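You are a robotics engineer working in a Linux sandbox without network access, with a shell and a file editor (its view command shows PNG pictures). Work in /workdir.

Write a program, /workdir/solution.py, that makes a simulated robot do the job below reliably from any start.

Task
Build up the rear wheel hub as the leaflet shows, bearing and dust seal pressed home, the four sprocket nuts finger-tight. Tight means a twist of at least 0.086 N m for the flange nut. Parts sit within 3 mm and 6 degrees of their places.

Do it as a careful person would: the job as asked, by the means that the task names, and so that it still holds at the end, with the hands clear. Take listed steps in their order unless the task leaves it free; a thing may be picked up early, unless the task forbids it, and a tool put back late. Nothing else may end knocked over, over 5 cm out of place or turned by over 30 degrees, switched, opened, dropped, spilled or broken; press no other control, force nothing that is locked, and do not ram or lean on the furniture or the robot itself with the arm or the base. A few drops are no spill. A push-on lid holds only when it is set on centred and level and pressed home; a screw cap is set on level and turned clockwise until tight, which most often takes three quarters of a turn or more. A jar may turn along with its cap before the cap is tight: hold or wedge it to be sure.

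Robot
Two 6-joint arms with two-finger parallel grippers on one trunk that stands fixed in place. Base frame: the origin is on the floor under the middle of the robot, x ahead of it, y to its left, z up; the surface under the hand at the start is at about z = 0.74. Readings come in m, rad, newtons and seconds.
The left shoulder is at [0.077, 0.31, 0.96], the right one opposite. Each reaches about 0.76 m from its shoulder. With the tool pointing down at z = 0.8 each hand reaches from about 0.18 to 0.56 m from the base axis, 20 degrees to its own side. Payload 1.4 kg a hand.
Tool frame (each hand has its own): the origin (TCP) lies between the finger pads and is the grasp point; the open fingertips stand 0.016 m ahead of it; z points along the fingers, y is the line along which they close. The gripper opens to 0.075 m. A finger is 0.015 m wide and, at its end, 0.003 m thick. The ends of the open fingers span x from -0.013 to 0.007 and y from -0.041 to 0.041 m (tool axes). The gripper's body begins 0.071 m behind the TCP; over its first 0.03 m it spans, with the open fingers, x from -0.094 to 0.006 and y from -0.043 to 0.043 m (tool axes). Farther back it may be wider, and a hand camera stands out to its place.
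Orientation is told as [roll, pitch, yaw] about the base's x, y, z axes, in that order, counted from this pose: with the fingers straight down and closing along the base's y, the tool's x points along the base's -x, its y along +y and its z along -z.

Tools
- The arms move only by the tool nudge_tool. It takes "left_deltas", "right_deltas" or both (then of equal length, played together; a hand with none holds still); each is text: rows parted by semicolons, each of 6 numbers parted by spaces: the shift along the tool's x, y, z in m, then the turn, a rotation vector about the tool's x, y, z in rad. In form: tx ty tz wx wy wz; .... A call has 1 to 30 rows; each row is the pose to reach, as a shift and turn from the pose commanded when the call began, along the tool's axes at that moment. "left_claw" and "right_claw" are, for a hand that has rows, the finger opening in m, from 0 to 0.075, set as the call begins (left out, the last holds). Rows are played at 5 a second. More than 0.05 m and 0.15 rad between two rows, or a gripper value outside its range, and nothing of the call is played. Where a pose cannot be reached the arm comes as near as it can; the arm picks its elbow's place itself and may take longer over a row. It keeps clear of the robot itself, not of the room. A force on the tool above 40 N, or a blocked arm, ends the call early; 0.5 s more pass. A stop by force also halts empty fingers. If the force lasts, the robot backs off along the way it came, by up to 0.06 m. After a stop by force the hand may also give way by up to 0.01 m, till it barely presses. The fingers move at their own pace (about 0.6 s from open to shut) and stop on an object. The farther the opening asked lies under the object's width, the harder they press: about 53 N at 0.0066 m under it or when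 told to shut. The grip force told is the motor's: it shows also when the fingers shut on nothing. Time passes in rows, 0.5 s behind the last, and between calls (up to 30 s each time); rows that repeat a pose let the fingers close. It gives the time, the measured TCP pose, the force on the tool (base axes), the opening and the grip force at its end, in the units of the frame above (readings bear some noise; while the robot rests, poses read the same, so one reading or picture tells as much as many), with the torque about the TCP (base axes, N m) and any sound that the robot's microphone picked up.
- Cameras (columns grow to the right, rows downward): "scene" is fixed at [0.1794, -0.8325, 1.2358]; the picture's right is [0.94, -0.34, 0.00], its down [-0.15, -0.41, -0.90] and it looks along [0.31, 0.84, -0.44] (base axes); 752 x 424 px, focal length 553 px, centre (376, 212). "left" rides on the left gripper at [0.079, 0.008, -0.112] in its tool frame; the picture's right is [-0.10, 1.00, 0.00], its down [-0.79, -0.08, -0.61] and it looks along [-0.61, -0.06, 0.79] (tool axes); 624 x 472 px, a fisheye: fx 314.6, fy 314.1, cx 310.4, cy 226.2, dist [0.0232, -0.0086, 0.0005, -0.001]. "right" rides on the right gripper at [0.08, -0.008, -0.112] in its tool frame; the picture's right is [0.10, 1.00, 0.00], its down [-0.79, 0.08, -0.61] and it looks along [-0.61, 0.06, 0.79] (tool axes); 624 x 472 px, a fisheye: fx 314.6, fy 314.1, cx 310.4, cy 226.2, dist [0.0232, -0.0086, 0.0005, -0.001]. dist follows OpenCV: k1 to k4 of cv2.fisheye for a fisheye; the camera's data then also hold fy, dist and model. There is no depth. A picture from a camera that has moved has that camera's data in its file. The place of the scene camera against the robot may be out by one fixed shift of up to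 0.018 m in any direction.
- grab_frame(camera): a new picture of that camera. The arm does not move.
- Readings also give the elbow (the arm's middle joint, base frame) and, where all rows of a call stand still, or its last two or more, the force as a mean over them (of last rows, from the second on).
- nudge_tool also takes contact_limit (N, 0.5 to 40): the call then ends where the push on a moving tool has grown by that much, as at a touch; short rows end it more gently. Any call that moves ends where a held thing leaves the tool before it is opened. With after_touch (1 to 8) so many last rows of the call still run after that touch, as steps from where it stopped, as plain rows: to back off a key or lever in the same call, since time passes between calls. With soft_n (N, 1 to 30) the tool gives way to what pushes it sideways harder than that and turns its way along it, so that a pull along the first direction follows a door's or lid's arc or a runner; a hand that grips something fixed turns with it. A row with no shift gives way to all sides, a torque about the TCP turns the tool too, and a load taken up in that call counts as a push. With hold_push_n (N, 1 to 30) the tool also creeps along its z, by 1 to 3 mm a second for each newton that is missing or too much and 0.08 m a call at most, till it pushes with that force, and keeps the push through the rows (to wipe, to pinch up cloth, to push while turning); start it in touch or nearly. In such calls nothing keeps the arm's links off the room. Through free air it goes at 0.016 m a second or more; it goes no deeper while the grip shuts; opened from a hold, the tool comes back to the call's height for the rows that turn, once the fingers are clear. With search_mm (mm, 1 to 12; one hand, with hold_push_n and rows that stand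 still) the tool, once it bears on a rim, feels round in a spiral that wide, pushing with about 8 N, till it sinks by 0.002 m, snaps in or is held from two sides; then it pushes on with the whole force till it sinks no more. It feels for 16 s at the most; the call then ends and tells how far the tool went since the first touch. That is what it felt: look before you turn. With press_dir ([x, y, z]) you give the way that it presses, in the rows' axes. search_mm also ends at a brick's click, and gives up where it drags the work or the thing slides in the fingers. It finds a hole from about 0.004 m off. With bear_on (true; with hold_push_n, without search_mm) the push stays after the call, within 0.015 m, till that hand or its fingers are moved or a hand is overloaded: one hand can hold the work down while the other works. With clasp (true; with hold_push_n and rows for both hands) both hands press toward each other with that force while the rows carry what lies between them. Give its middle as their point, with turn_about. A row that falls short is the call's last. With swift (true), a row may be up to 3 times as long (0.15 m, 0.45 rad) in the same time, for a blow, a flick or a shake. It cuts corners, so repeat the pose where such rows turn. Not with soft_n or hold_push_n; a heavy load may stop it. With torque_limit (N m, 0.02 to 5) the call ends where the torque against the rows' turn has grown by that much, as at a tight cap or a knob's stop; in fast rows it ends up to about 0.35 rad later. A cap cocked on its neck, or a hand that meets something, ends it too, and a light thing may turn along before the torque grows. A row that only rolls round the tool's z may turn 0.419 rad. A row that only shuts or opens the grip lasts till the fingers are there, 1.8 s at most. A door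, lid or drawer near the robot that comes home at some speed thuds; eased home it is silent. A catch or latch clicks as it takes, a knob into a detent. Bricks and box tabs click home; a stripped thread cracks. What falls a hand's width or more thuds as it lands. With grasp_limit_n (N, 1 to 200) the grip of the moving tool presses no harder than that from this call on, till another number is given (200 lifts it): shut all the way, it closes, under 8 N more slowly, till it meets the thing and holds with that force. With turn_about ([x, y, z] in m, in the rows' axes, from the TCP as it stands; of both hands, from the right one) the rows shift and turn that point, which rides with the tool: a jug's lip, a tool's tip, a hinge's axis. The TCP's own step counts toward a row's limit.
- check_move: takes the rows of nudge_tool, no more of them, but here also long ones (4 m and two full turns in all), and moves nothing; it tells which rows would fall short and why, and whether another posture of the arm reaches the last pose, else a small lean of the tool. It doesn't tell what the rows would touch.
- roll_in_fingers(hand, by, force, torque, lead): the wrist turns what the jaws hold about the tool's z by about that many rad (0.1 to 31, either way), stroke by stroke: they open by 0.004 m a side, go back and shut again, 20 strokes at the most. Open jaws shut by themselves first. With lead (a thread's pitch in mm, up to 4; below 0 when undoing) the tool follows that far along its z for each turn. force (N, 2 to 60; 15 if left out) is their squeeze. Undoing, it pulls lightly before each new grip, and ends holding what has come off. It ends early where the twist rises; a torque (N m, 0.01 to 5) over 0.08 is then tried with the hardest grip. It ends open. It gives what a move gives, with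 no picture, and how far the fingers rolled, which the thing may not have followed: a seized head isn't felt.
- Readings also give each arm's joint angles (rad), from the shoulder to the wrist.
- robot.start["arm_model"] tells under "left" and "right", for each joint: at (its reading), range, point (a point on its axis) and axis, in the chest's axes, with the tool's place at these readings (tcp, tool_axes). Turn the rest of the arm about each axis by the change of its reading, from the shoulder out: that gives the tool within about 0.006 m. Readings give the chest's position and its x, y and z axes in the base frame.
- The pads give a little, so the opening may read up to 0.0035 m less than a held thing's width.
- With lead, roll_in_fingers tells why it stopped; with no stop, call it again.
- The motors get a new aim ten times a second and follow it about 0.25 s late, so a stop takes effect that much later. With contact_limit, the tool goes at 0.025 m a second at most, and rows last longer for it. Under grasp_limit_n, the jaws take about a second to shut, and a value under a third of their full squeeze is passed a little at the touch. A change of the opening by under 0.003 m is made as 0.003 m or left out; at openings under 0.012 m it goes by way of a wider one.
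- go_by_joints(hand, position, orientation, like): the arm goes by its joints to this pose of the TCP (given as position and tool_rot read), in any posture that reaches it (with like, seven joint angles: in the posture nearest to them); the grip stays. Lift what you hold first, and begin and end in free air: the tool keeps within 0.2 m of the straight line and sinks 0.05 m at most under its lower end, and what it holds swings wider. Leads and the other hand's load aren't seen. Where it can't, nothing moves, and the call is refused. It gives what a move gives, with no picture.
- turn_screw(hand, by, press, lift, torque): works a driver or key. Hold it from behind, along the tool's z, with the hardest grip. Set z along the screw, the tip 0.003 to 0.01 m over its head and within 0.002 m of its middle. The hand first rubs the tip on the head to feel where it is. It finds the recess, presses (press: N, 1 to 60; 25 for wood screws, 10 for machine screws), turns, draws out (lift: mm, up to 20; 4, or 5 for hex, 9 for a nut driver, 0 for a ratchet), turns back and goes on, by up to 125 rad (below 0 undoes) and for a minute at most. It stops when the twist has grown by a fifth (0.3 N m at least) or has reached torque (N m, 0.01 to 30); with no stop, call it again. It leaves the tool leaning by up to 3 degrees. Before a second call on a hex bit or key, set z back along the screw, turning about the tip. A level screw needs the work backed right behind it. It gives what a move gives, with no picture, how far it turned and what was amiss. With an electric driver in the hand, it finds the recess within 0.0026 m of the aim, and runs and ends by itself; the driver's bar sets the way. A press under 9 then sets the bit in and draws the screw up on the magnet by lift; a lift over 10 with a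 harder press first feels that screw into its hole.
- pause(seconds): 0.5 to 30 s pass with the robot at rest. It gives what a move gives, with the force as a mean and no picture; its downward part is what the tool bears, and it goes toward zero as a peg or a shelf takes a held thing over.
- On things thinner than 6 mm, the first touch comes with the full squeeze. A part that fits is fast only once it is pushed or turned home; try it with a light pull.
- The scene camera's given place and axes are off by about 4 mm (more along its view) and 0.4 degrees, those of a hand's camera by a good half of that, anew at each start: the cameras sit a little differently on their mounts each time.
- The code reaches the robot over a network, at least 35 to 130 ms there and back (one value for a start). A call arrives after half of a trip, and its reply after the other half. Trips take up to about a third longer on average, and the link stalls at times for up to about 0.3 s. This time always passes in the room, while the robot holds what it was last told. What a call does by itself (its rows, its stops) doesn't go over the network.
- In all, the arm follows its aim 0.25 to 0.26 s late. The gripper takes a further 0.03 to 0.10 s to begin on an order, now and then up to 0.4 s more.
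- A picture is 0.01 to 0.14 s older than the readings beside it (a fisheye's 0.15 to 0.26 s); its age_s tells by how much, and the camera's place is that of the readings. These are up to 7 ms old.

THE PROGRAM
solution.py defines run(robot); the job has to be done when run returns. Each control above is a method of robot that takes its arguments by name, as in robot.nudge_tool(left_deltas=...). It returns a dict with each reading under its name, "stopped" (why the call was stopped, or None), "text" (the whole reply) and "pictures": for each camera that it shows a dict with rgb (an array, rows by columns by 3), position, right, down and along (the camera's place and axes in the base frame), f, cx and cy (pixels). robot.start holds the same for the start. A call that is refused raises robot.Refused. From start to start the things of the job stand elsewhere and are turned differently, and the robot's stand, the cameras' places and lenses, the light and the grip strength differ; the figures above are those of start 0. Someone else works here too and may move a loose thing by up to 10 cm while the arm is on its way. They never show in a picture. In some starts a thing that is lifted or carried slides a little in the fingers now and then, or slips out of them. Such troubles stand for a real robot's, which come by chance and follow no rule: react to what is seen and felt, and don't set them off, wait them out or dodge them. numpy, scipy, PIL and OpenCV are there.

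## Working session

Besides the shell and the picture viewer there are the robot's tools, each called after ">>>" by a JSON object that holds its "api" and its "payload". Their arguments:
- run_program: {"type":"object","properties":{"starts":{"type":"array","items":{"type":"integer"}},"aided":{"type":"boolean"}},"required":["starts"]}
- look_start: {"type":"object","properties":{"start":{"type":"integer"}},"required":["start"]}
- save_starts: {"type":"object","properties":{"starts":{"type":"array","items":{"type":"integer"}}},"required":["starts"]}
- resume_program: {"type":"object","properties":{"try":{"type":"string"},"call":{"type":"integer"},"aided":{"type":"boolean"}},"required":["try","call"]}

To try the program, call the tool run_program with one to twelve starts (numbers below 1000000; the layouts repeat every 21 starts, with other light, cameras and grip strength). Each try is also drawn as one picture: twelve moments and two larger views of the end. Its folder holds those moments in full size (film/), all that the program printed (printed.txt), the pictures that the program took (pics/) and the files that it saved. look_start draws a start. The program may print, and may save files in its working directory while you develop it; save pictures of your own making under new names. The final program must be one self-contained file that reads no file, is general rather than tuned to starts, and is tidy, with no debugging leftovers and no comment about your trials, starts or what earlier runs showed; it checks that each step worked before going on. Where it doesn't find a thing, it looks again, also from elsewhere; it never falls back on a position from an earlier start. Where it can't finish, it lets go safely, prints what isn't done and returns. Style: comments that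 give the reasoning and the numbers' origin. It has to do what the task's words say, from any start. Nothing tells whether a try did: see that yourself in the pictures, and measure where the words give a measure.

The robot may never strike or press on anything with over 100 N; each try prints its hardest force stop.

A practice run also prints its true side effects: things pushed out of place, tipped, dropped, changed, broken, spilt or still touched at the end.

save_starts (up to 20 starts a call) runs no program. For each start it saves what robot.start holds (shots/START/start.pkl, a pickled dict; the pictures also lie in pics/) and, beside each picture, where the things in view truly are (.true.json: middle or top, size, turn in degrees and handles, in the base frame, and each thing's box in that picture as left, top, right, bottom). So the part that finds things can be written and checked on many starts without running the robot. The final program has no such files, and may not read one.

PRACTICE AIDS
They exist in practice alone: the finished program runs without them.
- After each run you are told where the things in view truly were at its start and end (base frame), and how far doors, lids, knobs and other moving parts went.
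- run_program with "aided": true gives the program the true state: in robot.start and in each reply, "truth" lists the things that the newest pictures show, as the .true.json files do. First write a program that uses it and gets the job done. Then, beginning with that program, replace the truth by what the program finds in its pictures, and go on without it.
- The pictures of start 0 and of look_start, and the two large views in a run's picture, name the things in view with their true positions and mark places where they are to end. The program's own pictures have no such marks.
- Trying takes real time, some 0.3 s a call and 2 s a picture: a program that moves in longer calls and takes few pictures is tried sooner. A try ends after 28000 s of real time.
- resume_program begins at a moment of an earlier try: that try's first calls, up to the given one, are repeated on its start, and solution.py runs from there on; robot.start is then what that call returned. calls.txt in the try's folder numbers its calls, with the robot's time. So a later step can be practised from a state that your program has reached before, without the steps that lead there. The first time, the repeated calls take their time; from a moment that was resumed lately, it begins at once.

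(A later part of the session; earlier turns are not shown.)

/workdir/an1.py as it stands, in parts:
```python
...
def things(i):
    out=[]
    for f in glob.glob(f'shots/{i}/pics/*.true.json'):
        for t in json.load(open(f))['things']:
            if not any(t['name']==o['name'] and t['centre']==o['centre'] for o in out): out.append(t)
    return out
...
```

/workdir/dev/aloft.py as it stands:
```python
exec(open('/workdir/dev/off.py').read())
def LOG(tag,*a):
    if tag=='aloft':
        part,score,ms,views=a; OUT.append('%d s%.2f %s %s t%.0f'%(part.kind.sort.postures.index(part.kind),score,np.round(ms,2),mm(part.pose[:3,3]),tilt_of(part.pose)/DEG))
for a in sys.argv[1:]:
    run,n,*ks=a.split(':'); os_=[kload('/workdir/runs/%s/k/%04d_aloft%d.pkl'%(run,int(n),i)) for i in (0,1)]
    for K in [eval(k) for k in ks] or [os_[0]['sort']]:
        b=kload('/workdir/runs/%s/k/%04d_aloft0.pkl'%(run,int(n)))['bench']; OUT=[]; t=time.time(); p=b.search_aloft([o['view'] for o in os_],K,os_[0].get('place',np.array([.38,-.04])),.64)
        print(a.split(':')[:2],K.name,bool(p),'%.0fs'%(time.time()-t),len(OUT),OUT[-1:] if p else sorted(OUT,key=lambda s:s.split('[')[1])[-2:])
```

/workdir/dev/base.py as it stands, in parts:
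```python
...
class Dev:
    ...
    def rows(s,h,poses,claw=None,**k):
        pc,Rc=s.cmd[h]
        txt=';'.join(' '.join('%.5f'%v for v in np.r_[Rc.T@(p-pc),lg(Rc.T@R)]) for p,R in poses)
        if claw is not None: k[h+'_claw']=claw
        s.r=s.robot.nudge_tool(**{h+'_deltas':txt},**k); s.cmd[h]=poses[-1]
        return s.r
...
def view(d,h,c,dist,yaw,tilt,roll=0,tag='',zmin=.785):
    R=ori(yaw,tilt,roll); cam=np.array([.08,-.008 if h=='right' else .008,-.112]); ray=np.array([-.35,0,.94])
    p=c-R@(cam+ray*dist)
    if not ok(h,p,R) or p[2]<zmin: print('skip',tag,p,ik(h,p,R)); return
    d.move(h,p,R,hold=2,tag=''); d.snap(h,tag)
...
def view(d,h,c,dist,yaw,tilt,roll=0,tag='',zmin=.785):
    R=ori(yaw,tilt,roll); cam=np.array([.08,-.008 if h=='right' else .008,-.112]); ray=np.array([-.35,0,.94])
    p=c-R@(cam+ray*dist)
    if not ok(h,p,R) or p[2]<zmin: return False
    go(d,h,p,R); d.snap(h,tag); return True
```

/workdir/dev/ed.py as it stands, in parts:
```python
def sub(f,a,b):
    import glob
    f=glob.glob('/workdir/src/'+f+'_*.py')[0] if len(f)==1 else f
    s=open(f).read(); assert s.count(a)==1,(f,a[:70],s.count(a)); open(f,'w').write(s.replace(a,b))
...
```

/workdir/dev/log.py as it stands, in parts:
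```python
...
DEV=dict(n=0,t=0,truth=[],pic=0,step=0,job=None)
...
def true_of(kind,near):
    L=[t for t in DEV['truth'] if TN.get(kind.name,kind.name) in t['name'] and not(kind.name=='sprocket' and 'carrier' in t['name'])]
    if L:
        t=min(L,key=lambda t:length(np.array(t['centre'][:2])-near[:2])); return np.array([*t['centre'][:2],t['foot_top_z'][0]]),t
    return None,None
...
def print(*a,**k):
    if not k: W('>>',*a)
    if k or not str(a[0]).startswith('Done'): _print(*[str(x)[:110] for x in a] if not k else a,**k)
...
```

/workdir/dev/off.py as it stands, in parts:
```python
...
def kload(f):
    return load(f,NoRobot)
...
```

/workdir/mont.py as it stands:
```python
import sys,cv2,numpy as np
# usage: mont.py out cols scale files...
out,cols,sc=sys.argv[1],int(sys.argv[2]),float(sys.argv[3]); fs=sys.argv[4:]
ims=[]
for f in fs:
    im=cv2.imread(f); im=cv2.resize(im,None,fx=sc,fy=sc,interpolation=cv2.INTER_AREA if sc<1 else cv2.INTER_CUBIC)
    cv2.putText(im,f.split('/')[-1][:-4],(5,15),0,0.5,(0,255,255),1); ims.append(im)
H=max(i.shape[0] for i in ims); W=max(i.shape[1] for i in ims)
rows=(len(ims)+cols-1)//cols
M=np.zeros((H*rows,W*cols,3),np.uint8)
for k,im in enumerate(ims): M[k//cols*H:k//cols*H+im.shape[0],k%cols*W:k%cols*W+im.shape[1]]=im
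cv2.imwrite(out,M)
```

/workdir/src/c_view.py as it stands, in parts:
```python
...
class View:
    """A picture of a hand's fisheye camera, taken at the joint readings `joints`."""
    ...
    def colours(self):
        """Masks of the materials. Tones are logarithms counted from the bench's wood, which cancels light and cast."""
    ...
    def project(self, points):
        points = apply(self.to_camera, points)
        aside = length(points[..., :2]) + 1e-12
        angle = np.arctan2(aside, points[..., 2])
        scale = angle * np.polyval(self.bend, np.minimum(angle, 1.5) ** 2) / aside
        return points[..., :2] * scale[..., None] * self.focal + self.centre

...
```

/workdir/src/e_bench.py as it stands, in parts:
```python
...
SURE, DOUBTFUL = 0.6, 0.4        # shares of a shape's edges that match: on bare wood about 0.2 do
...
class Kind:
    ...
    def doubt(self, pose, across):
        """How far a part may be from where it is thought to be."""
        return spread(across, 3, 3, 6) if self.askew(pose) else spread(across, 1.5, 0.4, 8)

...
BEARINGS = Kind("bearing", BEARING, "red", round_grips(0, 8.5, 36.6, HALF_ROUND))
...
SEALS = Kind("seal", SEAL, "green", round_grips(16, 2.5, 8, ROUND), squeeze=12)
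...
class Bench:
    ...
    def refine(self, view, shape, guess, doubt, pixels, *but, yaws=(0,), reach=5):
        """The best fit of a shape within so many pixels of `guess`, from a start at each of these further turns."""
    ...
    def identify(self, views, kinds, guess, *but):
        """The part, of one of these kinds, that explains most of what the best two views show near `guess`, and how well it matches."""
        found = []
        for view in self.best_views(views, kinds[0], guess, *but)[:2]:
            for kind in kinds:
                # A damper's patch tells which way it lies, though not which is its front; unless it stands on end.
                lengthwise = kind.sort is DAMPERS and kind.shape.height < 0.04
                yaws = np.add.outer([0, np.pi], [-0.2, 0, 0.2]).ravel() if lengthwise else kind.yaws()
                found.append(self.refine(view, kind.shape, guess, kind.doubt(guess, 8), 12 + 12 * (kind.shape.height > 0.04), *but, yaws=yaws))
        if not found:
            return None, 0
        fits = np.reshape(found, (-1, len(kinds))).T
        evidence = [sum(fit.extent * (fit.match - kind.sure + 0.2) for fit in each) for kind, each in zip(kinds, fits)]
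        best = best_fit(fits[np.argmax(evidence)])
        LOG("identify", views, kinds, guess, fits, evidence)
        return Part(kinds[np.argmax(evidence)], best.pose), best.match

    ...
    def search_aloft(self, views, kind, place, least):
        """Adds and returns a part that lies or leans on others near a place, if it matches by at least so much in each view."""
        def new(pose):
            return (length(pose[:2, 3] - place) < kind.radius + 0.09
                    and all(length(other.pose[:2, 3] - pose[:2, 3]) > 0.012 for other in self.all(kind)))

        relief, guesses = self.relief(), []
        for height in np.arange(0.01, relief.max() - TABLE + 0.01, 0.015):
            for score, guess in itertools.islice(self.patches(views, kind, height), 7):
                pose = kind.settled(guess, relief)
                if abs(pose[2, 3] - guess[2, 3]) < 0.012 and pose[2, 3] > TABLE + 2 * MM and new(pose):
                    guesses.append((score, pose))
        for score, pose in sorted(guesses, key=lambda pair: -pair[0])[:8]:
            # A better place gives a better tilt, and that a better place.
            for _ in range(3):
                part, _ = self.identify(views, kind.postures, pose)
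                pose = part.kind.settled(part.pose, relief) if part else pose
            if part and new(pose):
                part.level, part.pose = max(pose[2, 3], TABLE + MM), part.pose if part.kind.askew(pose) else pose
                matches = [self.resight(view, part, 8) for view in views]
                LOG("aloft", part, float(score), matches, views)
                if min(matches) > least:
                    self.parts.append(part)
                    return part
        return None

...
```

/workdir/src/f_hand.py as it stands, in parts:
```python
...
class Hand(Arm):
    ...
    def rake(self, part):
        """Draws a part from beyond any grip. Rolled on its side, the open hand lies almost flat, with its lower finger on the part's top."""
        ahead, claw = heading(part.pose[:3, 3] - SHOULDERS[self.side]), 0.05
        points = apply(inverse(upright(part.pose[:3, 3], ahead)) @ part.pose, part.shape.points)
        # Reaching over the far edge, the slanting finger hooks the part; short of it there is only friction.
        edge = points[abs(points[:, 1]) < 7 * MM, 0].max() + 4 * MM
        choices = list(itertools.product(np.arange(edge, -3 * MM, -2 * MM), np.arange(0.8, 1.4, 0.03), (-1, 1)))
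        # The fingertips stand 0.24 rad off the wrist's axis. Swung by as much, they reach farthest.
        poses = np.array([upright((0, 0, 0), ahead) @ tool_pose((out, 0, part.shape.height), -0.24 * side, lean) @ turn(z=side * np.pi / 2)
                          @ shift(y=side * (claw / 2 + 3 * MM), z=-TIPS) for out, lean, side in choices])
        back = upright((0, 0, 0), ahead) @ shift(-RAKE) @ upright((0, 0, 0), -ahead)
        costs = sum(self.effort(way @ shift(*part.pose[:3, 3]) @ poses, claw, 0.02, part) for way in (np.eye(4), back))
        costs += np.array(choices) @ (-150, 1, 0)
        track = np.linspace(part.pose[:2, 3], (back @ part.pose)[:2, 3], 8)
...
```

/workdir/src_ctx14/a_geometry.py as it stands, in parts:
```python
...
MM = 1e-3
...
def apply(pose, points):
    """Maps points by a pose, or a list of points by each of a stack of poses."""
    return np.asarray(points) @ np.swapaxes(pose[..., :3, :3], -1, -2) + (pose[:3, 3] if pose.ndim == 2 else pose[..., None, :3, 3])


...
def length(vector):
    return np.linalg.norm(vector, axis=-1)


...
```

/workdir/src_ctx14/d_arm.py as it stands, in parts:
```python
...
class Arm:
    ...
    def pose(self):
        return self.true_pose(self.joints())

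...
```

```bash
cd /workdir; sed -n 244,252p runs/062_start154/log.txt | cut -c1-200; sed -n 316,322p runs/062_start162/log.txt | cut -c1-200; sed -n 390,398p runs/062_start145/log.txt | cut -c1-200; ls runs/062_start154/d | tail -5;  ls runs/062_start162/d | tail -3; ls runs/062_start145/d | tail -4; cat src/c_view.py
```

```text
#432 t762 patch collar [680.0 -205.0] s 0.42 m 0.54
#432 t762 identify collar [682.5 90.0] -> 1 [-13.  32.] [0.36, 0.54] TRUE ('[-351.5 -87.0 76.0]', 180, 'h22')
#432 t762 patch collar [682.5 90.0] s 0.40 m 0.54
#432 t762 identify collar [805.0 192.5] -> 1 [-25.  18.] [0.27, 0.51] TRUE ('[-474.0 -189.5 76.0]', 180, 'h22')
#432 t762 patch collar [805.0 192.5] s 0.40 m 0.51
#432 t762 find collar [0.55 0.04] ['nut']
#432 t762 Traceback (most recent call last):
  File "solution.py", line 2308, in run
    while left and job.persevere(left[0][1]):
#521 t918 patch collar [702.5 212.5] s 0.37 m 0.34
#521 t918 find collar [ 0.4  -0.12] ['collar']
#524 t929 identify collar [817.5 227.5] -> 1 [ 4. 32.] [0.46, 0.58] TRUE ('[-435.5 -196.5 72.0]', 90, 'h31')
#524 t929 patch collar [817.5 227.5] s 0.52 m 0.58
#524 t929 find collar [0.55 0.04] []
#524 t929 Traceback (most recent call last):
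  File "solution.py", line 2308, in run
#183 t419 find tube [0.55 0.52] ['tube']
#185 t423 identify tube [697.5 197.5] -> 1 [-1. 13.] [0.39, 0.57] TRUE ('[-291.5 -174.5 38.0]', 0, 'h34')
#185 t423 patch tube [697.5 197.5] s 0.51 m 0.57
#185 t423 patch tube [382.5 597.5] s 0.48 m 0.00
#185 t423 identify tube [777.5 587.5] -> 1 [-11.  13.] [0.36, 0.68] TRUE ('[-371.5 -564.5 38.0]', 0, 'h34')
#185 t423 patch tube [777.5 587.5] s 0.46 m 0.68
#185 t423 find tube [0.7  0.52] []
#185 t423 Traceback (most recent call last):
  File "solution.py", line 2308, in run
0432_identify19.jpg
0432_identify192.jpg
0432_identify62.jpg
0432_identify89.jpg
0432_sight.jpg
0521_sight.jpg
0524_identify227.jpg
0524_sight.jpg
0183_identify594.jpg
0183_identify597.jpg
0185_identify197.jpg
0185_identify587.jpg

# ---------------------------------------------------------------- pictures and the fitting of shapes to them

SIGHT_STEPS = np.r_[np.arange(1.2, 20, 1.0), np.arange(20, 130, 2.0)] * MM
# The circles of hub and carrier match at any turn, and one edge of a rib is easily taken for the other. So a fit
# is started at each of these turns.
QUARTER_TURN = np.arange(-42, 43, 6) * DEG


def camera_pose(picture):
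    left, _, right = np.linalg.svd(np.c_[picture["right"], picture["down"], picture["along"]])
    return rigid(left @ right, picture["position"])


def crowding(pixels, normals, extent):
    """How many edges run together at each point of one, as the circles on a face do that is seen edge-on."""
    apart = (pixels @ (1, 1j) - (pixels @ (1, 1j))[:, None]) / (normals @ (1, 1j))[:, None]
    near = np.exp(-(apart.real / 1.5) ** 2 - (apart.imag / 5) ** 2) * (normals @ normals.T) ** 2
    return np.maximum(near @ extent / (5 * np.sqrt(np.pi)), 1)


class Fit:
    """Where a shape was found, what the picture alone tells of that, and how well its edges matched."""

    def __init__(self, pose, weight, match, extent):
        self.pose, self.weight, self.match, self.extent = pose, weight, match, extent


def best_fit(fits):
    return max(fits, key=lambda fit: fit.match)


def recent(method):
    """A property that is kept only for the last few views, to save memory."""
    return property(functools.lru_cache(maxsize=4)(method))


class View:
    """A picture of a hand's fisheye camera, taken at the joint readings `joints`."""

    def __init__(self, picture, arm, joints, opening):
        self.rgb, self.arm, self.joints, self.opening = picture["rgb"], arm, joints, opening
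        self.focal = np.array([picture["f"], picture["fy"]])
        self.centre = np.array([picture["cx"], picture["cy"]])
        self.bend = np.r_[np.asarray(picture["dist"])[::-1], 1]
        self.locate()

    def locate(self):
        """Takes up the arm's newest calibration."""
        self.tool = self.arm.true_pose(self.joints)
        self.camera = self.tool @ self.arm.mount()
        self.eye, self.to_camera = self.camera[:3, 3], inverse(self.camera)

    @recent
    def image(self):
        return cv2.GaussianBlur(self.rgb.astype(np.float32), (0, 0), 0.6)

    @recent
    def grain(self):
        """The picture's gradients as complex numbers, squared so that they don't tell which side is the brighter."""
        blurred = cv2.GaussianBlur(self.image, (0, 0), 1.2)
        slope = (cv2.Sobel(blurred, -1, 1, 0) + 1j * cv2.Sobel(blurred, -1, 0, 1)) / 8
        slope = np.take_along_axis(slope, abs(slope).argmax(axis=2)[..., None], 2)[..., 0]
        return (slope ** 2 / (abs(slope) ** 2 + 4)).astype(np.complex64)

    def colours(self):
        """Masks of the materials. Tones are logarithms counted from the bench's wood, which cancels light and cast."""
        red, green, blue = np.moveaxis(np.log(self.image + 4), -1, 0)
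        tone, warmth = np.dstack([red - green, blue - green, green]), (red - blue) * (green > 3.5)
        red, blue, light = np.moveaxis(tone - np.median(tone[warmth >= 0.75 * np.percentile(warmth, 85)], axis=0), -1, 0)
        plain = (blue - red > 0.22) & (red > -0.45)
        return {"wood": (abs(red) < 0.07) & (abs(blue) < 0.09), "plain": plain,
                "black": plain & (light < -0.25), "grey": plain & (light > -0.45),
                "brass": (blue < -0.1) & (blue + red < -0.15) & (red > -0.3), "red": red > 0.35, "green": red < -0.45}

    def past_hand(self):
        """A mask of the pixels that show something else than the hand and the lens's dark corners."""
        rows, columns = self.rgb.shape[:2]
        pixels = np.stack(np.meshgrid(np.arange(4, columns, 8), np.arange(4, rows, 8)), -1)
        blind = self.behind_hand(self.eye + self.rays(pixels.reshape(-1, 2))).reshape(pixels.shape[:2])
        blind |= length((pixels - self.centre) / self.focal) > 1.05
        return cv2.resize(cv2.dilate(np.uint8(blind), np.ones((3, 3))), (columns, rows), interpolation=cv2.INTER_NEAREST) == 0

    def project(self, points):
        points = apply(self.to_camera, points)
        aside = length(points[..., :2]) + 1e-12
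        angle = np.arctan2(aside, points[..., 2])
        scale = angle * np.polyval(self.bend, np.minimum(angle, 1.5) ** 2) / aside
        return points[..., :2] * scale[..., None] * self.focal + self.centre

    def rays(self, pixels):
        flat = (pixels - self.centre) / self.focal
        angle = bent = length(flat) + 1e-12
        for _ in range(4):
            angle = bent / np.polyval(self.bend, angle ** 2)
        rays = np.concatenate([flat * (np.sin(angle) / bent)[..., None], np.cos(angle)[..., None]], -1)
        return rays @ self.camera[:3, :3].T

    def in_frame(self, pixels, margin=5):
        return np.all((pixels > margin) & (pixels < np.array(self.rgb.shape[1::-1]) - 1 - margin), axis=-1)

    def hidden(self, points, things):
        """Which points lie behind any of the (shape, pose) pairs."""
        toward = self.eye - points
        sight = points[:, None] + (toward / length(toward)[:, None])[:, None] * SIGHT_STEPS[:, None]
        hidden = np.zeros(len(points), bool)
        for shape, pose in things:
            hidden |= shape.contains(apply(inverse(pose), sight)).any(axis=1)
        return hidden

    def behind_hand(self, points):
        toward = self.eye - points
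        # The hand lies between 0.06 and 0.2 m from its camera.
        ranges = np.minimum(np.arange(0.06, 0.2, 1.5 * MM), length(toward)[:, None] - MM)
        sight = self.eye - (toward / length(toward)[:, None])[:, None] * ranges[..., None]
        return hand(self.opening).contains(apply(inverse(self.tool), sight)).any(axis=1)

    def seen_edges(self, shape, pose, others, past_hand=True):
        """The shape's edges, in its own frame, that nothing hides."""
        edges = shape.outline(apply(inverse(pose), self.eye))
        edges = edges[self.in_frame(self.project(apply(pose, edges[:, :3])))]
        points = apply(pose, edges[:, :3])
        hidden = self.hidden(points, [(shape, pose), *others])
        return edges[~(hidden | self.behind_hand(points))] if past_hand else edges[~hidden]

    def trace(self, edges, pose):
        """Points, pixels, the unit normals there and the pixels that each point stands for."""
        points = apply(pose, edges[:, :3])
        pixels = self.project(points)
        along = self.project(points + edges[:, 3:] @ pose[:3, :3].T * 0.1) - pixels
        extent = length(along) + 1e-9
        return points, pixels, along[:, ::-1] * [-1, 1] / extent[:, None], extent * 10

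    def nearest_edges(self, pixels, normals, reach):
        """How far along each normal the likeliest step in colour lies, and its contrast."""
        steps = np.arange(-reach - 1, reach + 1.01, 0.5)
        image, colours = self.image, 0
        for aside in (-1, 0, 1):
            spots = (pixels + aside * normals[:, ::-1] * [-1, 1])[:, None] + normals[:, None] * steps[:, None]
            colours = colours + cv2.remap(image, spots.astype(np.float32), None, cv2.INTER_CUBIC) / 3
        slope = length(colours[:, 2:] - colours[:, :-2])
        before, here, after, steps = slope[:, :-2], slope[:, 1:-1], slope[:, 2:], steps[2:-2]
        merit = np.where((here >= before) & (here > after), np.sqrt(here) * np.exp(-(steps / reach) ** 2), 0)
        best = np.arange(len(merit)), merit.argmax(axis=1)
        peak = 0.25 * (before[best] - after[best]) / np.minimum(before[best] - 2 * here[best] + after[best], -1e-6)
        brightness = colours[:, 2:-2][best].mean(axis=1)
        return steps[best[1]] + np.clip(peak, -0.5, 0.5), (merit[best] > 0) * here[best] / (3 + 0.03 * brightness)

    def fit(self, shape, guess, doubt, others=(), reach=4, past_hand=True):
        """Moves the shape from `guess` (standard deviations `doubt`) until its edges lie on the picture's."""
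        pose, prior = guess, np.diag(1 / doubt ** 2)
        reaches = [r for r in (12, 9, 7, 5, 4, 3) if r <= reach] + [2.5, 2, 2, 1.5, 1.5]
        for count, reach in enumerate(reaches):
            if count in (0, len(reaches) - 3):
                edges = self.seen_edges(shape, pose, others, past_hand)
            if len(edges) < 8:
                return Fit(guess, np.zeros((6, 6)), 0.0, 0.0)
            points, pixels, normals, extent = self.trace(edges, pose)
            miss, contrast = self.nearest_edges(pixels, normals, reach)
            slopes = np.stack([((self.project(points + 1e-5 * axis) - pixels) * normals).sum(1) for axis in np.eye(3)], 1) / 1e-5
            jacobian = np.c_[slopes, np.cross(points - pose[:3, 3], slopes)]
            # An edge is good to a quarter of a pixel over stretches of 15 pixels: about one unit of weight a pixel.
            weights = extent * np.minimum(contrast, 1) / (1 + (miss / (0.3 * reach)) ** 2) * min(1, (2 / reach) ** 2)
            weight, pull = jacobian.T @ (jacobian * weights[:, None]), jacobian.T @ (weights * miss)
            # Blur and chamfers blunt a part's apparent size by some 0.15 mm, and so the range that follows from it.
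            ray = np.r_[pose[:3, 3] - self.eye, 0, 0, 0] * 0.15 * MM / shape.radius
            keep = np.eye(6) - np.outer(weight @ ray, ray) / (1 + ray @ weight @ ray)
            weight, pull = keep @ weight, keep @ pull
            pose = moved(pose, np.linalg.solve(weight + prior, pull - prior @ offset(guess, pose)))
        hits, extent = np.minimum(contrast, 1) * np.exp(-(miss / 0.8) ** 2), extent / crowding(pixels, normals, extent)
        return Fit(pose, weight, np.average(hits, weights=extent), extent.sum())

    def slide(self, shape, pose, radius, others=(), past_hand=True):
        """The pose swung about the camera, by up to `radius` pixels, to where its edges match best."""
        edges = self.seen_edges(shape, pose, others, past_hand)
        if len(edges) < 8:
            return pose
        points, pixels, normals, extent = self.trace(edges, pose)
        field, score = np.pad(self.grain, radius), 0
        for (u, v), normal, size in zip(np.round(pixels).astype(int), normals, extent):
            score = score + size * (field[v:v + 2 * radius + 1, u:u + 2 * radius + 1] * complex(normal[0], -normal[1]) ** 2).real
        best = np.array(np.unravel_index(score.argmax(), score.shape)[::-1]) - radius
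        ray = points.mean(axis=0) - self.eye
        slopes = [self.project(self.eye + ray + 1e-5 * np.cross(axis, ray)) - self.project(self.eye + ray) for axis in np.eye(3)]
        swing = np.linalg.pinv(np.transpose(slopes) / 1e-5, rcond=1e-3) @ best
        return shift(*self.eye) @ turn(*swing) @ shift(*-self.eye) @ pose

    def seek(self, shape, guess, pixels):
        """The best fit of the hub or the carrier within so many pixels of a guess that is poor in range, tilt and turn."""
        doubt = spread(20, 20, 4, 6)
        starts = [shift(*(guess[:3, 3] - self.eye) * share) @ guess for share in (-0.1, 0, 0.1)]
        rough = best_fit(self.fit(shape, self.slide(shape, start, pixels), doubt, reach=9) for start in starts)
        return best_fit(self.fit(shape, rough.pose @ turn(z=yaw), doubt, reach=5) for yaw in QUARTER_TURN)
```

```bash
cd /workdir; python mont.py v/m.png 3 1 runs/062_start154/d/0432_identify192.jpg runs/062_start154/d/0432_identify89.jpg runs/062_start162/d/0524_identify227.jpg runs/062_start145/d/0185_identify587.jpg runs/062_start145/d/0185_identify197.jpg runs/062_start154/d/0432_identify19.jpg; cat dev/off.py | head -40
```

```text
import sys,glob,pickle,time; sys.path.insert(0,'/workdir/dev')
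exec(''.join(open(f).read() for f in sorted(glob.glob('/workdir/src/[a-z]_*.py'))))
np.set_printoptions(precision=4,suppress=True,linewidth=200)
class FakeArm:
    def __init__(s,cam,tool,side): s.cam,s.tool,s.side=cam,tool,side
    def true_pose(s,q): return s.tool
    def mount(s): return inverse(s.tool)@s.cam
def mkview(l,raw=False):
    cam,tool=l['raw'] if raw else (l['camera'],l['tool'])
    return View(dict(rgb=l['rgb'],f=l['focal'][0],fy=l['focal'][1],cx=l['centre'][0],cy=l['centre'][1],dist=l['bend'][:4][::-1]),FakeArm(cam,tool,l['side']),None,l['opening'])
def sheet(ims,cols,name='/workdir/v/m.png',size=None):
    if size: ims=[cv2.resize(i,(size,size*i.shape[0]//i.shape[1]),interpolation=cv2.INTER_AREA) for i in ims]
    while len(ims)%cols: ims.append(ims[0]*0)
    cv2.imwrite(name,np.vstack([np.hstack(ims[i:i+cols]) for i in range(0,len(ims),cols)]))
SURV=[0,1,2,3,4,5,6,7,8,9,13,19]
def surv(i): return pickle.load(open(f'/workdir/runs/028_start{i}/survey.pkl','rb'))
def truth_pose(t):
    T=upright((*t['centre'][:2],t['foot_top_z'][0]),t['yaw']*DEG)
    return T
_x=open('/workdir/dev/xlib.py').read(); exec(_x[_x.index('def draw('):_x.index('def look_pose')])
import json
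def loadpic(f):
    p={k:(np.array(v) if isinstance(v,list) else v) for k,v in json.load(open(f[:-4]+'.json')).items()}; p['rgb']=cv2.imread(f)[...,::-1].copy(); return p
def alltruth(i):
    out=[]
    for f in glob.glob(f'/workdir/shots/{i}/pics/*.true.json'):
        for t in json.load(open(f))['things']:
            if not any(t['name']==o['name'] and t['centre']==o['centre'] for o in out): out.append(t)
    return out
def rawarms(i):
    class FR: start=pickle.load(open(f'/workdir/shots/{i}/start.pkl','rb'))
    return {h:Arm(FR,h,dict(FR.start),lambda s:None) for h in SHOULDERS}
def rawview(arms,f,opening=.05):
    a=arms[f[:-4].split('_')[-1]]; p=loadpic(f); return View(p,a,a.joints(camera_pose(p)@inverse(a.given_mount)),opening)
def LOG(*a): pass
_x=open('/workdir/dev/log.py').read(); exec(_x[_x.index('import pickle'):_x.index('def LOG')]); 
class NoRobot:
    class Refused(Exception): pass
def kload(f):
    return load(f,NoRobot)
```

View /workdir/v/m.png

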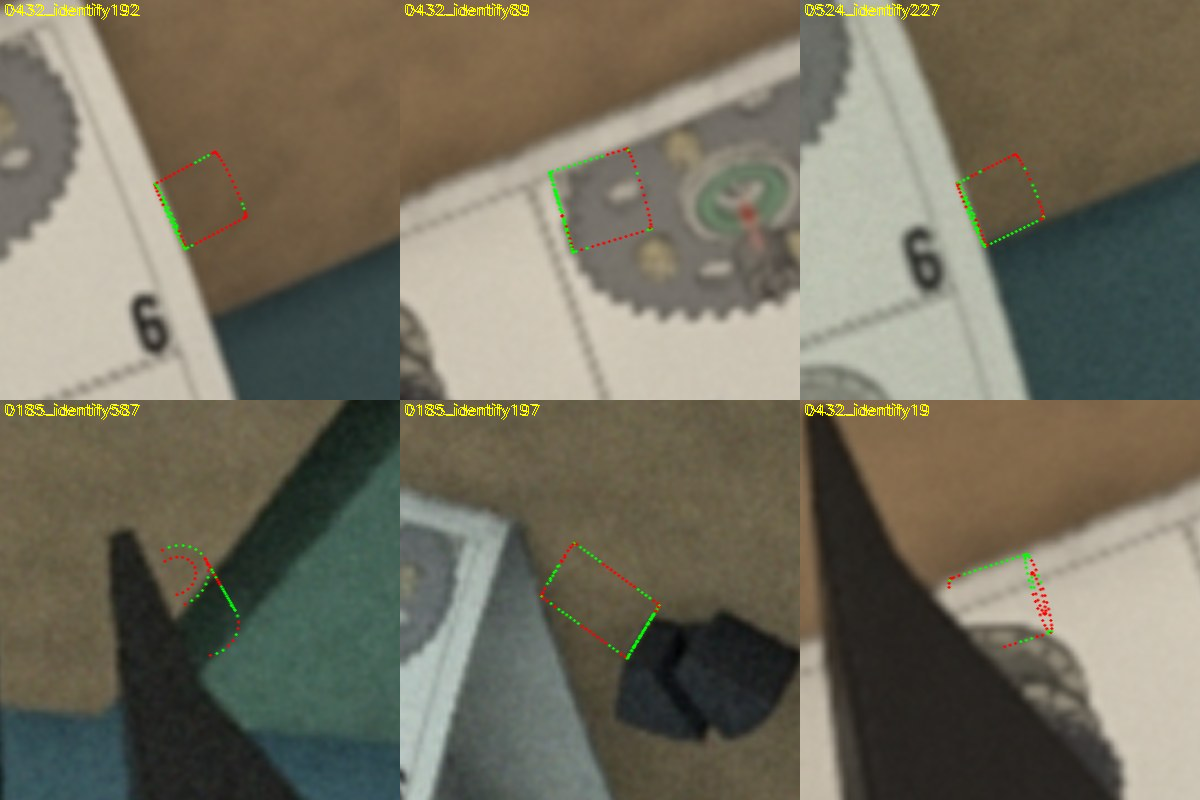

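```bash
cd /workdir; cp -r src src_ctx15; cat > /tmp/e1.py <<'E'
exec(open('/workdir/dev/ed.py').read())
sub('f','''edge = points[abs(points[:, 1]) < 7 * MM, 0].max() + 4 * MM''','''edge = points[abs(points[:, 1]) < max(abs(points[:, 1]).min() + MM, 7 * MM), 0].max() + 4 * MM''')
sub('c','''    def hidden(self, points, things):''','''    def shows(self, colour, points):
        """The share of these points that show in this colour."""
        return cv2.remap(np.uint8(self.colours[colour]), np.float32(self.project(points))[None], None, cv2.INTER_NEAREST).mean()

    def hidden(self, points, things):''')
sub('e','''                found.append(self.refine(view, kind.shape, guess, kind.doubt(guess, 8), 12 + 12 * (kind.shape.height > 0.04), *but, yaws=yaws))
''','''                found.append(self.refine(view, kind.shape, guess, kind.doubt(guess, 8), 12 + 12 * (kind.shape.height > 0.04), *but, yaws=yaws))
                # The straight outline of a fallen part also fits into corners between other things, round bare wood.
                if kind.flips and view.shows("wood", apply(found[-1].pose, (kind.shape.points + kind.shape.points.mean(axis=0)) / 2)) > 0.6:
                    found[-1].match /= 2
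''')
sub('e','''                if min(matches) > least:''','''                if np.mean(matches) > least and min(matches) > DOUBTFUL + 0.1:''')
sub('e','''if it matches by at least so much in each view."""''','''if the views agree and match by at least so much."""''')
E
python /tmp/e1.py; cat dev/ed.py; cat > /tmp/t1.py <<'E'
exec(open('/workdir/dev/off.py').read())
import re
fs=sorted(glob.glob('/workdir/runs/0[3-6]*/k/*identify*.pkl')); print(len(fs))
rng=np.random.default_rng(0); rows=[]
for f in fs[::max(1,len(fs)//150)]+['/workdir/runs/062_start154/k/0432_identify192.pkl','/workdir/runs/062_start162/k/0524_identify227.pkl','/workdir/runs/062_start145/k/0185_identify587.pkl']:
    try: o=kload(f)
    except Exception as e: continue
    v,g,K=o['view'],o['guess'],o['sort']; b=Bench(); b.parts=o['parts']; DEV['truth']=o['truth']
    for p in b.parts: p.__dict__.setdefault('jammed',False)
    if K.sort.radius>.05 or K.sort in(BEARINGS,SEALS): continue
    shows=View.shows; View.shows=lambda *a:0
    part,m=b.identify([v],K.sort.postures,g); View.shows=shows
    if not part or not part.kind.flips or m<.48: continue
    p,t=true_of(K.sort,part.pose[:3,3]); P=part.kind.shape.points
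    rows.append((p is not None and length(p[:2]-part.pose[:2,3])<.012,round(float(v.shows('wood',apply(part.pose,(P+P.mean(0))/2))),2),round(float(v.shows(K.sort.colour,apply(part.pose,(P+P.mean(0))/2))),2),K.name,round(float(m),2)))
for ok in(True,False): print(ok,' '.join('%s:w%.2f/c%.2f/m%.2f'%(r[3],r[1],r[2],r[4]) for r in sorted(rows) if r[0]==ok))
E
timeout 560 python /tmp/t1.py
```

```text
def sub(f,a,b):
    import glob
    f=glob.glob('/workdir/src/'+f+'_*.py')[0] if len(f)==1 else f
    s=open(f).read(); assert s.count(a)==1,(f,a[:70],s.count(a)); open(f,'w').write(s.replace(a,b))
def between(f,a,b,new):
    import glob
    f=glob.glob('/workdir/src/'+f+'_*.py')[0] if len(f)==1 else f
    s=open(f).read(); assert s.count(a)==1,(f,a[:70],s.count(a)); i=s.index(a); j=s.index(b,i+1) if b else len(s); open(f,'w').write(s[:i]+new+s[j:])
499
True collar:w0.00/c0.96/m0.55 collar:w0.00/c0.96/m0.61 collar:w0.00/c1.00/m0.52 collar:w0.00/c1.00/m0.60 damper:w0.00/c1.00/m0.48 damper:w0.00/c1.00/m0.48 damper:w0.00/c1.00/m0.48 damper:w0.00/c1.00/m0.48 damper:w0.00/c1.00/m0.48 damper:w0.00/c1.00/m0.49 damper:w0.00/c1.00/m0.49 damper:w0.00/c1.00/m0.49 damper:w0.00/c1.00/m0.50 damper:w0.00/c1.00/m0.50 damper:w0.00/c1.00/m0.50 damper:w0.00/c1.00/m0.50 damper:w0.00/c1.00/m0.53 damper:w0.00/c1.00/m0.54 damper:w0.00/c1.00/m0.54 damper:w0.00/c1.00/m0.56 damper:w0.00/c1.00/m0.83 damper:w0.00/c1.00/m0.83 damper:w0.00/c1.00/m0.84 damper:w0.00/c1.00/m0.85 damper:w0.00/c1.00/m0.88 damper:w0.00/c1.00/m0.88 nut:w0.00/c1.00/m0.56 damper:w0.04/c0.90/m0.83 nut:w0.08/c0.89/m0.53
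False tube:w0.00/c0.08/m0.49 collar:w0.00/c0.21/m0.59 damper:w0.00/c0.50/m0.55 nut:w0.00/c0.52/m0.55 damper:w0.00/c0.58/m0.49 tube:w0.00/c0.80/m0.49 tube:w0.00/c0.80/m0.84 tube:w0.00/c0.82/m0.79 tube:w0.00/c0.85/m0.53 tube:w0.00/c0.87/m0.52 tube:w0.00/c0.88/m0.51 collar:w0.00/c0.89/m0.55 collar:w0.00/c0.91/m0.59 collar:w0.00/c0.93/m0.57 damper:w0.00/c0.93/m0.81 tube:w0.00/c0.93/m0.56 damper:w0.00/c0.94/m0.85 tube:w0.00/c0.95/m0.50 collar:w0.00/c0.99/m0.52 collar:w0.00/c0.99/m0.62 collar:w0.00/c0.99/m0.62 collar:w0.00/c1.00/m0.50 collar:w0.00/c1.00/m0.50 collar:w0.00/c1.00/m0.51 collar:w0.00/c1.00/m0.51 collar:w0.00/c1.00/m0.51 collar:w0.00/c1.00/m0.51 collar:w0.00/c1.00/m0.54 collar:w0.00/c1.00/m0.54 collar:w0.00/c1.00/m0.54 collar:w0.00/c1.00/m0.54 collar:w0.00/c1.00/m0.54 collar:w0.00/c1.00/m0.54 collar:w0.00/c1.00/m0.54 collar:w0.00/c1.00/m0.55 collar:w0.00/c1.00/m0.58 collar:w0.00/c1.00/m0.58 collar:w0.00/c1.00/m0.60 damper:w0.00/c1.00/m0.80 nut:w0.00/c1.00/m0.50 nut:w0.00/c1.00/m0.57 nut:w0.00/c1.00/m0.67 tube:w0.00/c1.00/m0.50 tube:w0.00/c1.00/m0.50 tube:w0.00/c1.00/m0.50 tube:w0.00/c1.00/m0.52 tube:w0.00/c1.00/m0.53 tube:w0.09/c0.37/m0.52 collar:w1.00/c0.00/m0.58 collar:w1.00/c0.00/m0.58 tube:w1.00/c0.00/m0.49 tube:w1.00/c0.00/m0.49 tube:w1.00/c0.00/m0.50 tube:w1.00/c0.00/m0.57
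```

```bash
cd /workdir; cat > /tmp/e1.py <<'E'
exec(open('/workdir/dev/ed.py').read())
sub('e','''                # The straight outline of a fallen part also fits into corners between other things, round bare wood.
                if kind.flips and view.shows("wood", apply(found[-1].pose, (kind.shape.points + kind.shape.points.mean(axis=0)) / 2)) > 0.6:
                    found[-1].match /= 2
''','''                # The straight outline of a fallen part also fits into corners between other things.
                core = apply(found[-1].pose, (kind.shape.points + kind.shape.points.mean(axis=0)) / 2)
                if kind.flips and view.shows(kind.colour, core) < 0.55:
                    found[-1].match /= 2
''')
E
python /tmp/e1.py; python dev/aloft.py 062_start154:214 062_start162:514 062_start154:331 062_start159:209 062_start157:141; cat src/a_geometry.py src/d_arm.py
```

```text
['062_start154', '214'] nut True 3s 1 ['1 s0.84 [0.78 0.63] [385.3 -75.9 817.1] t0']
['062_start162', '514'] collar False 8s 7 ['1 s0.77 [0.64 0.53] [380.2 27.1 818.4] t0', '1 s0.62 [0.65 0.53] [380.2 27.1 818.4] t0']
['062_start154', '331'] seal True 1s 1 ['0 s0.57 [0.7  0.77] [350.2 -89.0 822.2] t18']
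['062_start159', '209'] bearing False 0s 0 []
['062_start157', '141'] tube False 2s 2 ['1 s0.56 [0.37 0.58] [405.5 -6.2 779.0] t0', '1 s0.56 [0.68 0.42] [401.8 10.4 779.6] t0']
"""Builds up the rear wheel hub as its leaflet shows."""
import collections
import contextlib
import functools
import itertools
import re

import cv2
import numpy as np
from scipy.spatial.transform import Rotation

MM = 1e-3
DEG = np.pi / 180
TABLE = 0.74                     # height of the bench; the arms are calibrated against it
UP = np.array([0.0, 0.0, 1.0])
DOWNWARD = np.diag([-1.0, 1.0, -1.0])    # the tool's axes at roll = pitch = yaw = 0


# ---------------------------------------------------------------- poses (4 x 4 matrices)

def rigid(rotation, position=(0, 0, 0)):
    pose = np.eye(4)
    pose[:3, :3], pose[:3, 3] = rotation, position
    return pose


def shift(x=0.0, y=0.0, z=0.0):
    return rigid(np.eye(3), (x, y, z))


def turn(x=0.0, y=0.0, z=0.0):
    return rigid(Rotation.from_rotvec([x, y, z]).as_matrix())


def upright(position, yaw=0.0):
    return shift(*position) @ turn(z=yaw)


def tool_pose(position, yaw, lean=0.0):
    """The fingers point down, swung forward by `lean` toward the heading `yaw`."""
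    return upright(position, yaw) @ turn(y=-lean) @ rigid(DOWNWARD)


def inverse(pose):
    return np.linalg.inv(pose)


def apply(pose, points):
    """Maps points by a pose, or a list of points by each of a stack of poses."""
    return np.asarray(points) @ np.swapaxes(pose[..., :3, :3], -1, -2) + (pose[:3, 3] if pose.ndim == 2 else pose[..., None, :3, 3])


def moved(pose, step):
    """The pose shifted by step[:3] and turned about its own origin by step[3:], in outer axes."""
    return rigid(turn(*step[3:])[:3, :3] @ pose[:3, :3], pose[:3, 3] + step[:3])


def offset(start, end):
    """The step with which `moved` takes start to end; also for stacks of poses."""
    rotation = end[..., :3, :3] @ np.swapaxes(start[..., :3, :3], -1, -2)
    return np.concatenate([end[..., :3, 3] - start[..., :3, 3], Rotation.from_matrix(rotation).as_rotvec()], -1)


def off_line(places, start, end):
    """How far places lie from the straight line between two points."""
    run = end - start
    along = np.clip(dot(places - start, run) / (dot(run, run) + 1e-9), 0, 1)
    return length(places - start - along[..., None] * run)


def heading(vector):
    return np.arctan2(vector[..., 1], vector[..., 0])


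def yaw_of(pose):
    return heading(pose[..., :3, 0])


def levelled(pose, z):
    return upright((*pose[:2, 3], z), yaw_of(pose))


def wrapped(angle, period=2 * np.pi):
    return (angle + period / 2) % period - period / 2


def length(vector):
    return np.linalg.norm(vector, axis=-1)


def dot(first, second):
    return (first * second).sum(axis=-1)


def spread(across, up, tilt, yaw):
    """Standard deviations of a pose, from millimetres and degrees."""
    return np.array([across * MM, across * MM, up * MM, tilt * DEG, tilt * DEG, yaw * DEG])


# ---------------------------------------------------------------- the arms

SHOULDERS = {"left": np.array([0.06, 0.3, 0.96]), "right": np.array([0.06, -0.3, 0.96])}
# From the arm's model: shoulder offset, upper arm, forearm (across, along), wrist, and the TCP
# along and beside the roll axis.
SHOULDER, UPPER, FORE, WRIST, REACH, ASIDE = 0.02, 0.264, (0.06, 0.245), 0.074, 0.1663, 0.044
FORE_LENGTH, FORE_ANGLE = np.hypot(*FORE), np.arctan2(*FORE)
# The elbow stays bent by 0.36 rad: nearer the stretch, the joints' friction reads as a force that stops the arm.
LIMITS = np.array([[-1.7, -0.6, FORE_ANGLE + 0.36, -1.5, -1.2, -2.0], [1.7, 1.9, 2.6, 1.5, 1.2, 2.0]])
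STIFFNESS = np.array([80.0, 80.0, 80.0, 10.0, 10.0, 10.0])
# What may be amiss with an arm, as standard deviations: the zero of each joint, the sag of
# three joints, the place and the tilt of its foot, and the camera's seat (shift, turn).
ERROR_SIZES = np.r_[np.array([1.5, 1.5, 1.5, 4, 2, 4, 0.4, 0.4, 0.6]) * DEG, [12 * MM] * 3, [0.7 * DEG] * 2,
                    np.array([1.5, 1.5, 3.5]) * MM, [0.25 * DEG] * 3]


def forward(joints):
    """The TCP's pose, from the shoulder, for one set of joint angles or a stack of them."""
    swing, upper, elbow, pitch, side, roll = np.moveaxis(joints, -1, 0)
    fore, wrist = upper + elbow - FORE_ANGLE, upper + elbow + pitch
    out = SHOULDER + UPPER * np.sin(upper) + FORE_LENGTH * np.sin(fore) + WRIST * np.sin(wrist)
    up = UPPER * np.cos(upper) + FORE_LENGTH * np.cos(fore) + WRIST * np.cos(wrist)
    axes = (Rotation.from_euler("ZYX", np.stack([swing, wrist, side], -1)) * Rotation.from_rotvec(roll[..., None] * UP)).as_matrix()
    pose = np.zeros(axes.shape[:-2] + (4, 4))
    pose[..., :3, :3], pose[..., 3, 3] = axes, 1
    pose[..., :3, 3] = np.stack([out * np.cos(swing), out * np.sin(swing), up], -1) + axes @ [ASIDE, 0, REACH]
    return pose


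def backward(pose):
    """The joint angles, elbow up, for a pose from the shoulder; a stretched arm if it is too far."""
    x, z = pose[..., :3, 0], pose[..., :3, 2]
    wrist = pose[..., :3, 3] - ASIDE * x - REACH * z
    swing = heading(wrist)
    ahead = np.stack([np.cos(swing), np.sin(swing), 0 * swing], -1)
    slope = np.arctan2(dot(z, ahead), z[..., 2]) % (2 * np.pi)
    out, up = dot(wrist, ahead) - SHOULDER - WRIST * np.sin(slope), wrist[..., 2] - WRIST * np.cos(slope)
    bend = np.arccos(np.clip((out ** 2 + up ** 2 - UPPER ** 2 - FORE_LENGTH ** 2) / (2 * UPPER * FORE_LENGTH), -1, 1))
    upper = np.arctan2(out, up) - np.arctan2(FORE_LENGTH * np.sin(bend), UPPER + FORE_LENGTH * np.cos(bend))
    level = np.cos(slope)[..., None] * ahead - np.sin(slope)[..., None] * UP
    side, roll = np.arcsin(dot(z, np.cross(ahead, UP))), np.arctan2(dot(np.cross(level, x), z), dot(level, x))
    return np.stack([swing, upper, bend + FORE_ANGLE, slope - upper - bend - FORE_ANGLE, side, roll], -1)


def joint_errors(joints, errors):
    """What the joints truly have over their readings: their zeros, and a sag with the links' weight."""
    upper, fore, wrist = np.moveaxis(np.sin(np.cumsum(joints[..., 1:4], -1) - [0, FORE_ANGLE, 0]), -1, 0)
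    elbow, none = fore + 0.4 * wrist, 0 * wrist
    return errors[:6] + np.stack([none, errors[6] * (1.5 * upper + elbow), errors[7] * elbow, errors[8] * wrist, none, none], -1)


def jacobian(joints):
    return offset(forward(joints), forward(joints + 1e-5 * np.eye(6))).T / 1e-5


class Arm:
    """One arm with its camera. Poses are true ones; joint angles are as the motors read them."""

    def __init__(self, robot, side, readings, hear):
        self.robot, self.side, self.readings, self.hear = robot, side, readings, hear
        self.errors = np.zeros(len(ERROR_SIZES))
        self.given_mount = inverse(self.read_pose()) @ camera_pose(robot.start["pictures"][side])
        self.aim, self.adrift = self.joints(), True

    # -- what the arm reads, and where it truly is

    def read_pose(self):
        axes = Rotation.from_euler("xyz", self.readings[self.side + "_tool_rot"]).as_matrix() @ DOWNWARD
        return rigid(axes, self.readings[self.side + "_position"])

    def joints(self, read=None):
        return backward(shift(*-SHOULDERS[self.side]) @ (self.read_pose() if read is None else read))

    def opening(self):
        return self.readings[self.side + "_grip_width"]

    def foot(self, errors):
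        return shift(*SHOULDERS[self.side] + errors[9:12]) @ turn(*errors[12:14])

    def mount(self, errors=None):
        errors = self.errors if errors is None else errors
        return self.given_mount @ shift(*errors[14:17]) @ turn(*errors[17:20])

    def true_pose(self, joints, errors=None):
        errors = self.errors if errors is None else errors
        return self.foot(errors) @ forward(joints + joint_errors(joints, errors))

    def pose(self):
        return self.true_pose(self.joints())

    def solve(self, pose):
        true = backward(inverse(self.foot(self.errors)) @ pose)
        return true - joint_errors(true - self.errors[:6], self.errors)

    def slack(self, pose):
        """How many radians the tightest joint has to spare at this pose; below 0 it is out of reach."""
        joints = self.solve(pose)
        # The elbow has to stay bent both as it is read and as it truly is.
        least = LIMITS[0] + [0, 0, max(-self.errors[2], 0), 0, 0, 0]
        return np.minimum(joints - least, LIMITS[1] - joints).min(axis=-1)

    def note(self, reply):
        """Takes in a reply's readings, and passes on its sounds."""
        self.readings.update(reply)
        for sound in re.findall(r"\b(snap|pop)\b", reply["text"]):
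            self.hear(sound)

    # -- moving

    def play(self, path, claw=None, **options):
        """Commands a list of joint angles, one a row. Returns why the call stopped early, if it did."""
        for first in range(0, len(path), 30):
            rows = np.array(path[first:first + 30])
            steps = offset(np.eye(4), inverse(forward(self.aim)) @ forward(rows))
            options[self.side + "_deltas"] = "; ".join(" ".join(f"{value:.5f}" for value in step) for step in steps)
            if claw is not None:
                options[self.side + "_claw"] = float(np.clip(claw, 0, 0.075))
            reply = self.robot.nudge_tool(**options)
            self.note(reply)
            self.adrift |= bool(reply["stopped"]) or "out of reach" in reply["text"]
            self.aim = self.joints() if "the measured one" in reply["text"] else rows[-1]
            if reply["stopped"]:
                return reply["stopped"]
        return None

    def anchor(self):
        """Rows count from the commanded pose, which is unsure after a stop. In free air, this sets it anew."""
        pose, joints = shift(*SHOULDERS[self.side]) @ forward(self.aim), self.readings[self.side + "_joint angles"]
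        angles = Rotation.from_matrix(pose[:3, :3] @ DOWNWARD).as_euler("xyz")
        # If the pose is refused, the arm stays adrift and this is tried again at the next one.
        with contextlib.suppress(self.robot.Refused):
            self.note(self.robot.go_by_joints(hand=self.side, position=pose[:3, 3].tolist(), orientation=angles.tolist(), like=list(joints)))
            self.adrift = False

    def rows_to(self, joints, pace=35 * MM, start=None):
        """Even steps of the joints, short enough for the limits of a row (0.05 m, 0.15 rad)."""
        start = self.aim if start is None else start
        for count in itertools.count(1):
            path = np.linspace(start, joints, count + 1)
            poses = forward(path)
            steps = offset(poses[:-1], poses[1:])
            if length(steps[:, :3]).max() <= pace and length(steps[:, 3:]).max() <= 0.14:
                return list(path[1:])

    def look(self):
        picture = self.robot.grab_frame(camera=self.side)["pictures"][self.side]
        return View(picture, self, self.joints(camera_pose(picture) @ inverse(self.given_mount)), self.opening())


class Calibration:
    """Finds both arms' errors from pictures of their own fingers and of parts that stand on the bench."""

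    def __init__(self, arms):
        self.arms, self.sightings, self.finger_sightings, self.landmarks = arms, [], [], {}

    @staticmethod
    def whitener(fit, floor):
        """Scales a pose's residual to unit variance; `floor` is what the model itself leaves unexplained."""
        return np.linalg.inv(np.linalg.cholesky(np.linalg.inv(fit.weight + np.diag(1 / spread(300, 300, 90, 90) ** 2)) + np.diag(floor ** 2)))

    def add(self, view, fit, part):
        self.landmarks.setdefault(part, np.r_[fit.pose[:2, 3], yaw_of(fit.pose)])
        self.sightings.append((view.arm, view.joints, view.to_camera @ fit.pose, self.whitener(fit, spread(0.7, 0.7, 0.15, 0.15)), part))

    def add_fingers(self, view):
        shape = fingers(view.opening)
        fit = view.fit(shape, view.slide(shape, view.tool, 12, past_hand=False), spread(4, 4, 0.3, 0.3), reach=5, past_hand=False)
        if fit.match > 0.6:
            self.finger_sightings.append((view.arm, view.tool, view.to_camera @ fit.pose, self.whitener(fit, spread(0.1, 0.1, 0.05, 0.05))))

    def residuals(self, values):
        count = len(ERROR_SIZES)
        poses = {part: upright((x, y, TABLE), yaw) for part, (x, y, yaw) in zip(self.landmarks, values[len(self.arms) * count:].reshape(-1, 3))}
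        blocks = []
        for index, arm in enumerate(self.arms):
            errors = values[index * count:(index + 1) * count]
            mount = arm.mount(errors)
            blocks += [white @ offset(tool, tool @ mount @ seen) for who, tool, seen, white in self.finger_sightings if who is arm]
            own = [sighting[1:] for sighting in self.sightings if sighting[0] is arm]
            if own:
                joints, seen, white, parts = zip(*own)
                miss = offset(np.array([poses[part] for part in parts]), arm.true_pose(np.array(joints), errors) @ mount @ np.array(seen))
                miss[:, 5] = wrapped(miss[:, 5], np.pi / 2)
                blocks += list(np.einsum("nij,nj->ni", white, miss))
        return np.array(blocks)

    def solve(self):
        values = np.concatenate([arm.errors for arm in self.arms] + list(self.landmarks.values()))
        prior = np.r_[np.tile(1 / ERROR_SIZES ** 2, len(self.arms)), np.zeros(3 * len(self.landmarks))]
        for count in range(4):
            miss = self.residuals(values)
            slopes = np.stack([(self.residuals(values + step) - miss).ravel() for step in 1e-6 * np.eye(len(values))], 1) / 1e-6
            # Once the estimate is near, a sighting that disagrees with the rest counts for less.
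            weights = np.repeat(1 / (1 + (miss ** 2).sum(axis=1) / 25 * (count > 0)), 6)
            values = values - np.linalg.solve(slopes.T @ (slopes * weights[:, None]) + np.diag(prior + 1),
                                              slopes.T @ (weights * miss.ravel()) + prior * values)
        for arm in self.arms:
            arm.errors, values = np.split(values, [len(ERROR_SIZES)])
        for part, (x, y, yaw) in zip(list(self.landmarks), values.reshape(-1, 3)):
            self.landmarks[part], part.pose = np.array([x, y, yaw]), upright((x, y, TABLE), yaw)
        return (miss ** 2).sum(axis=1)
```

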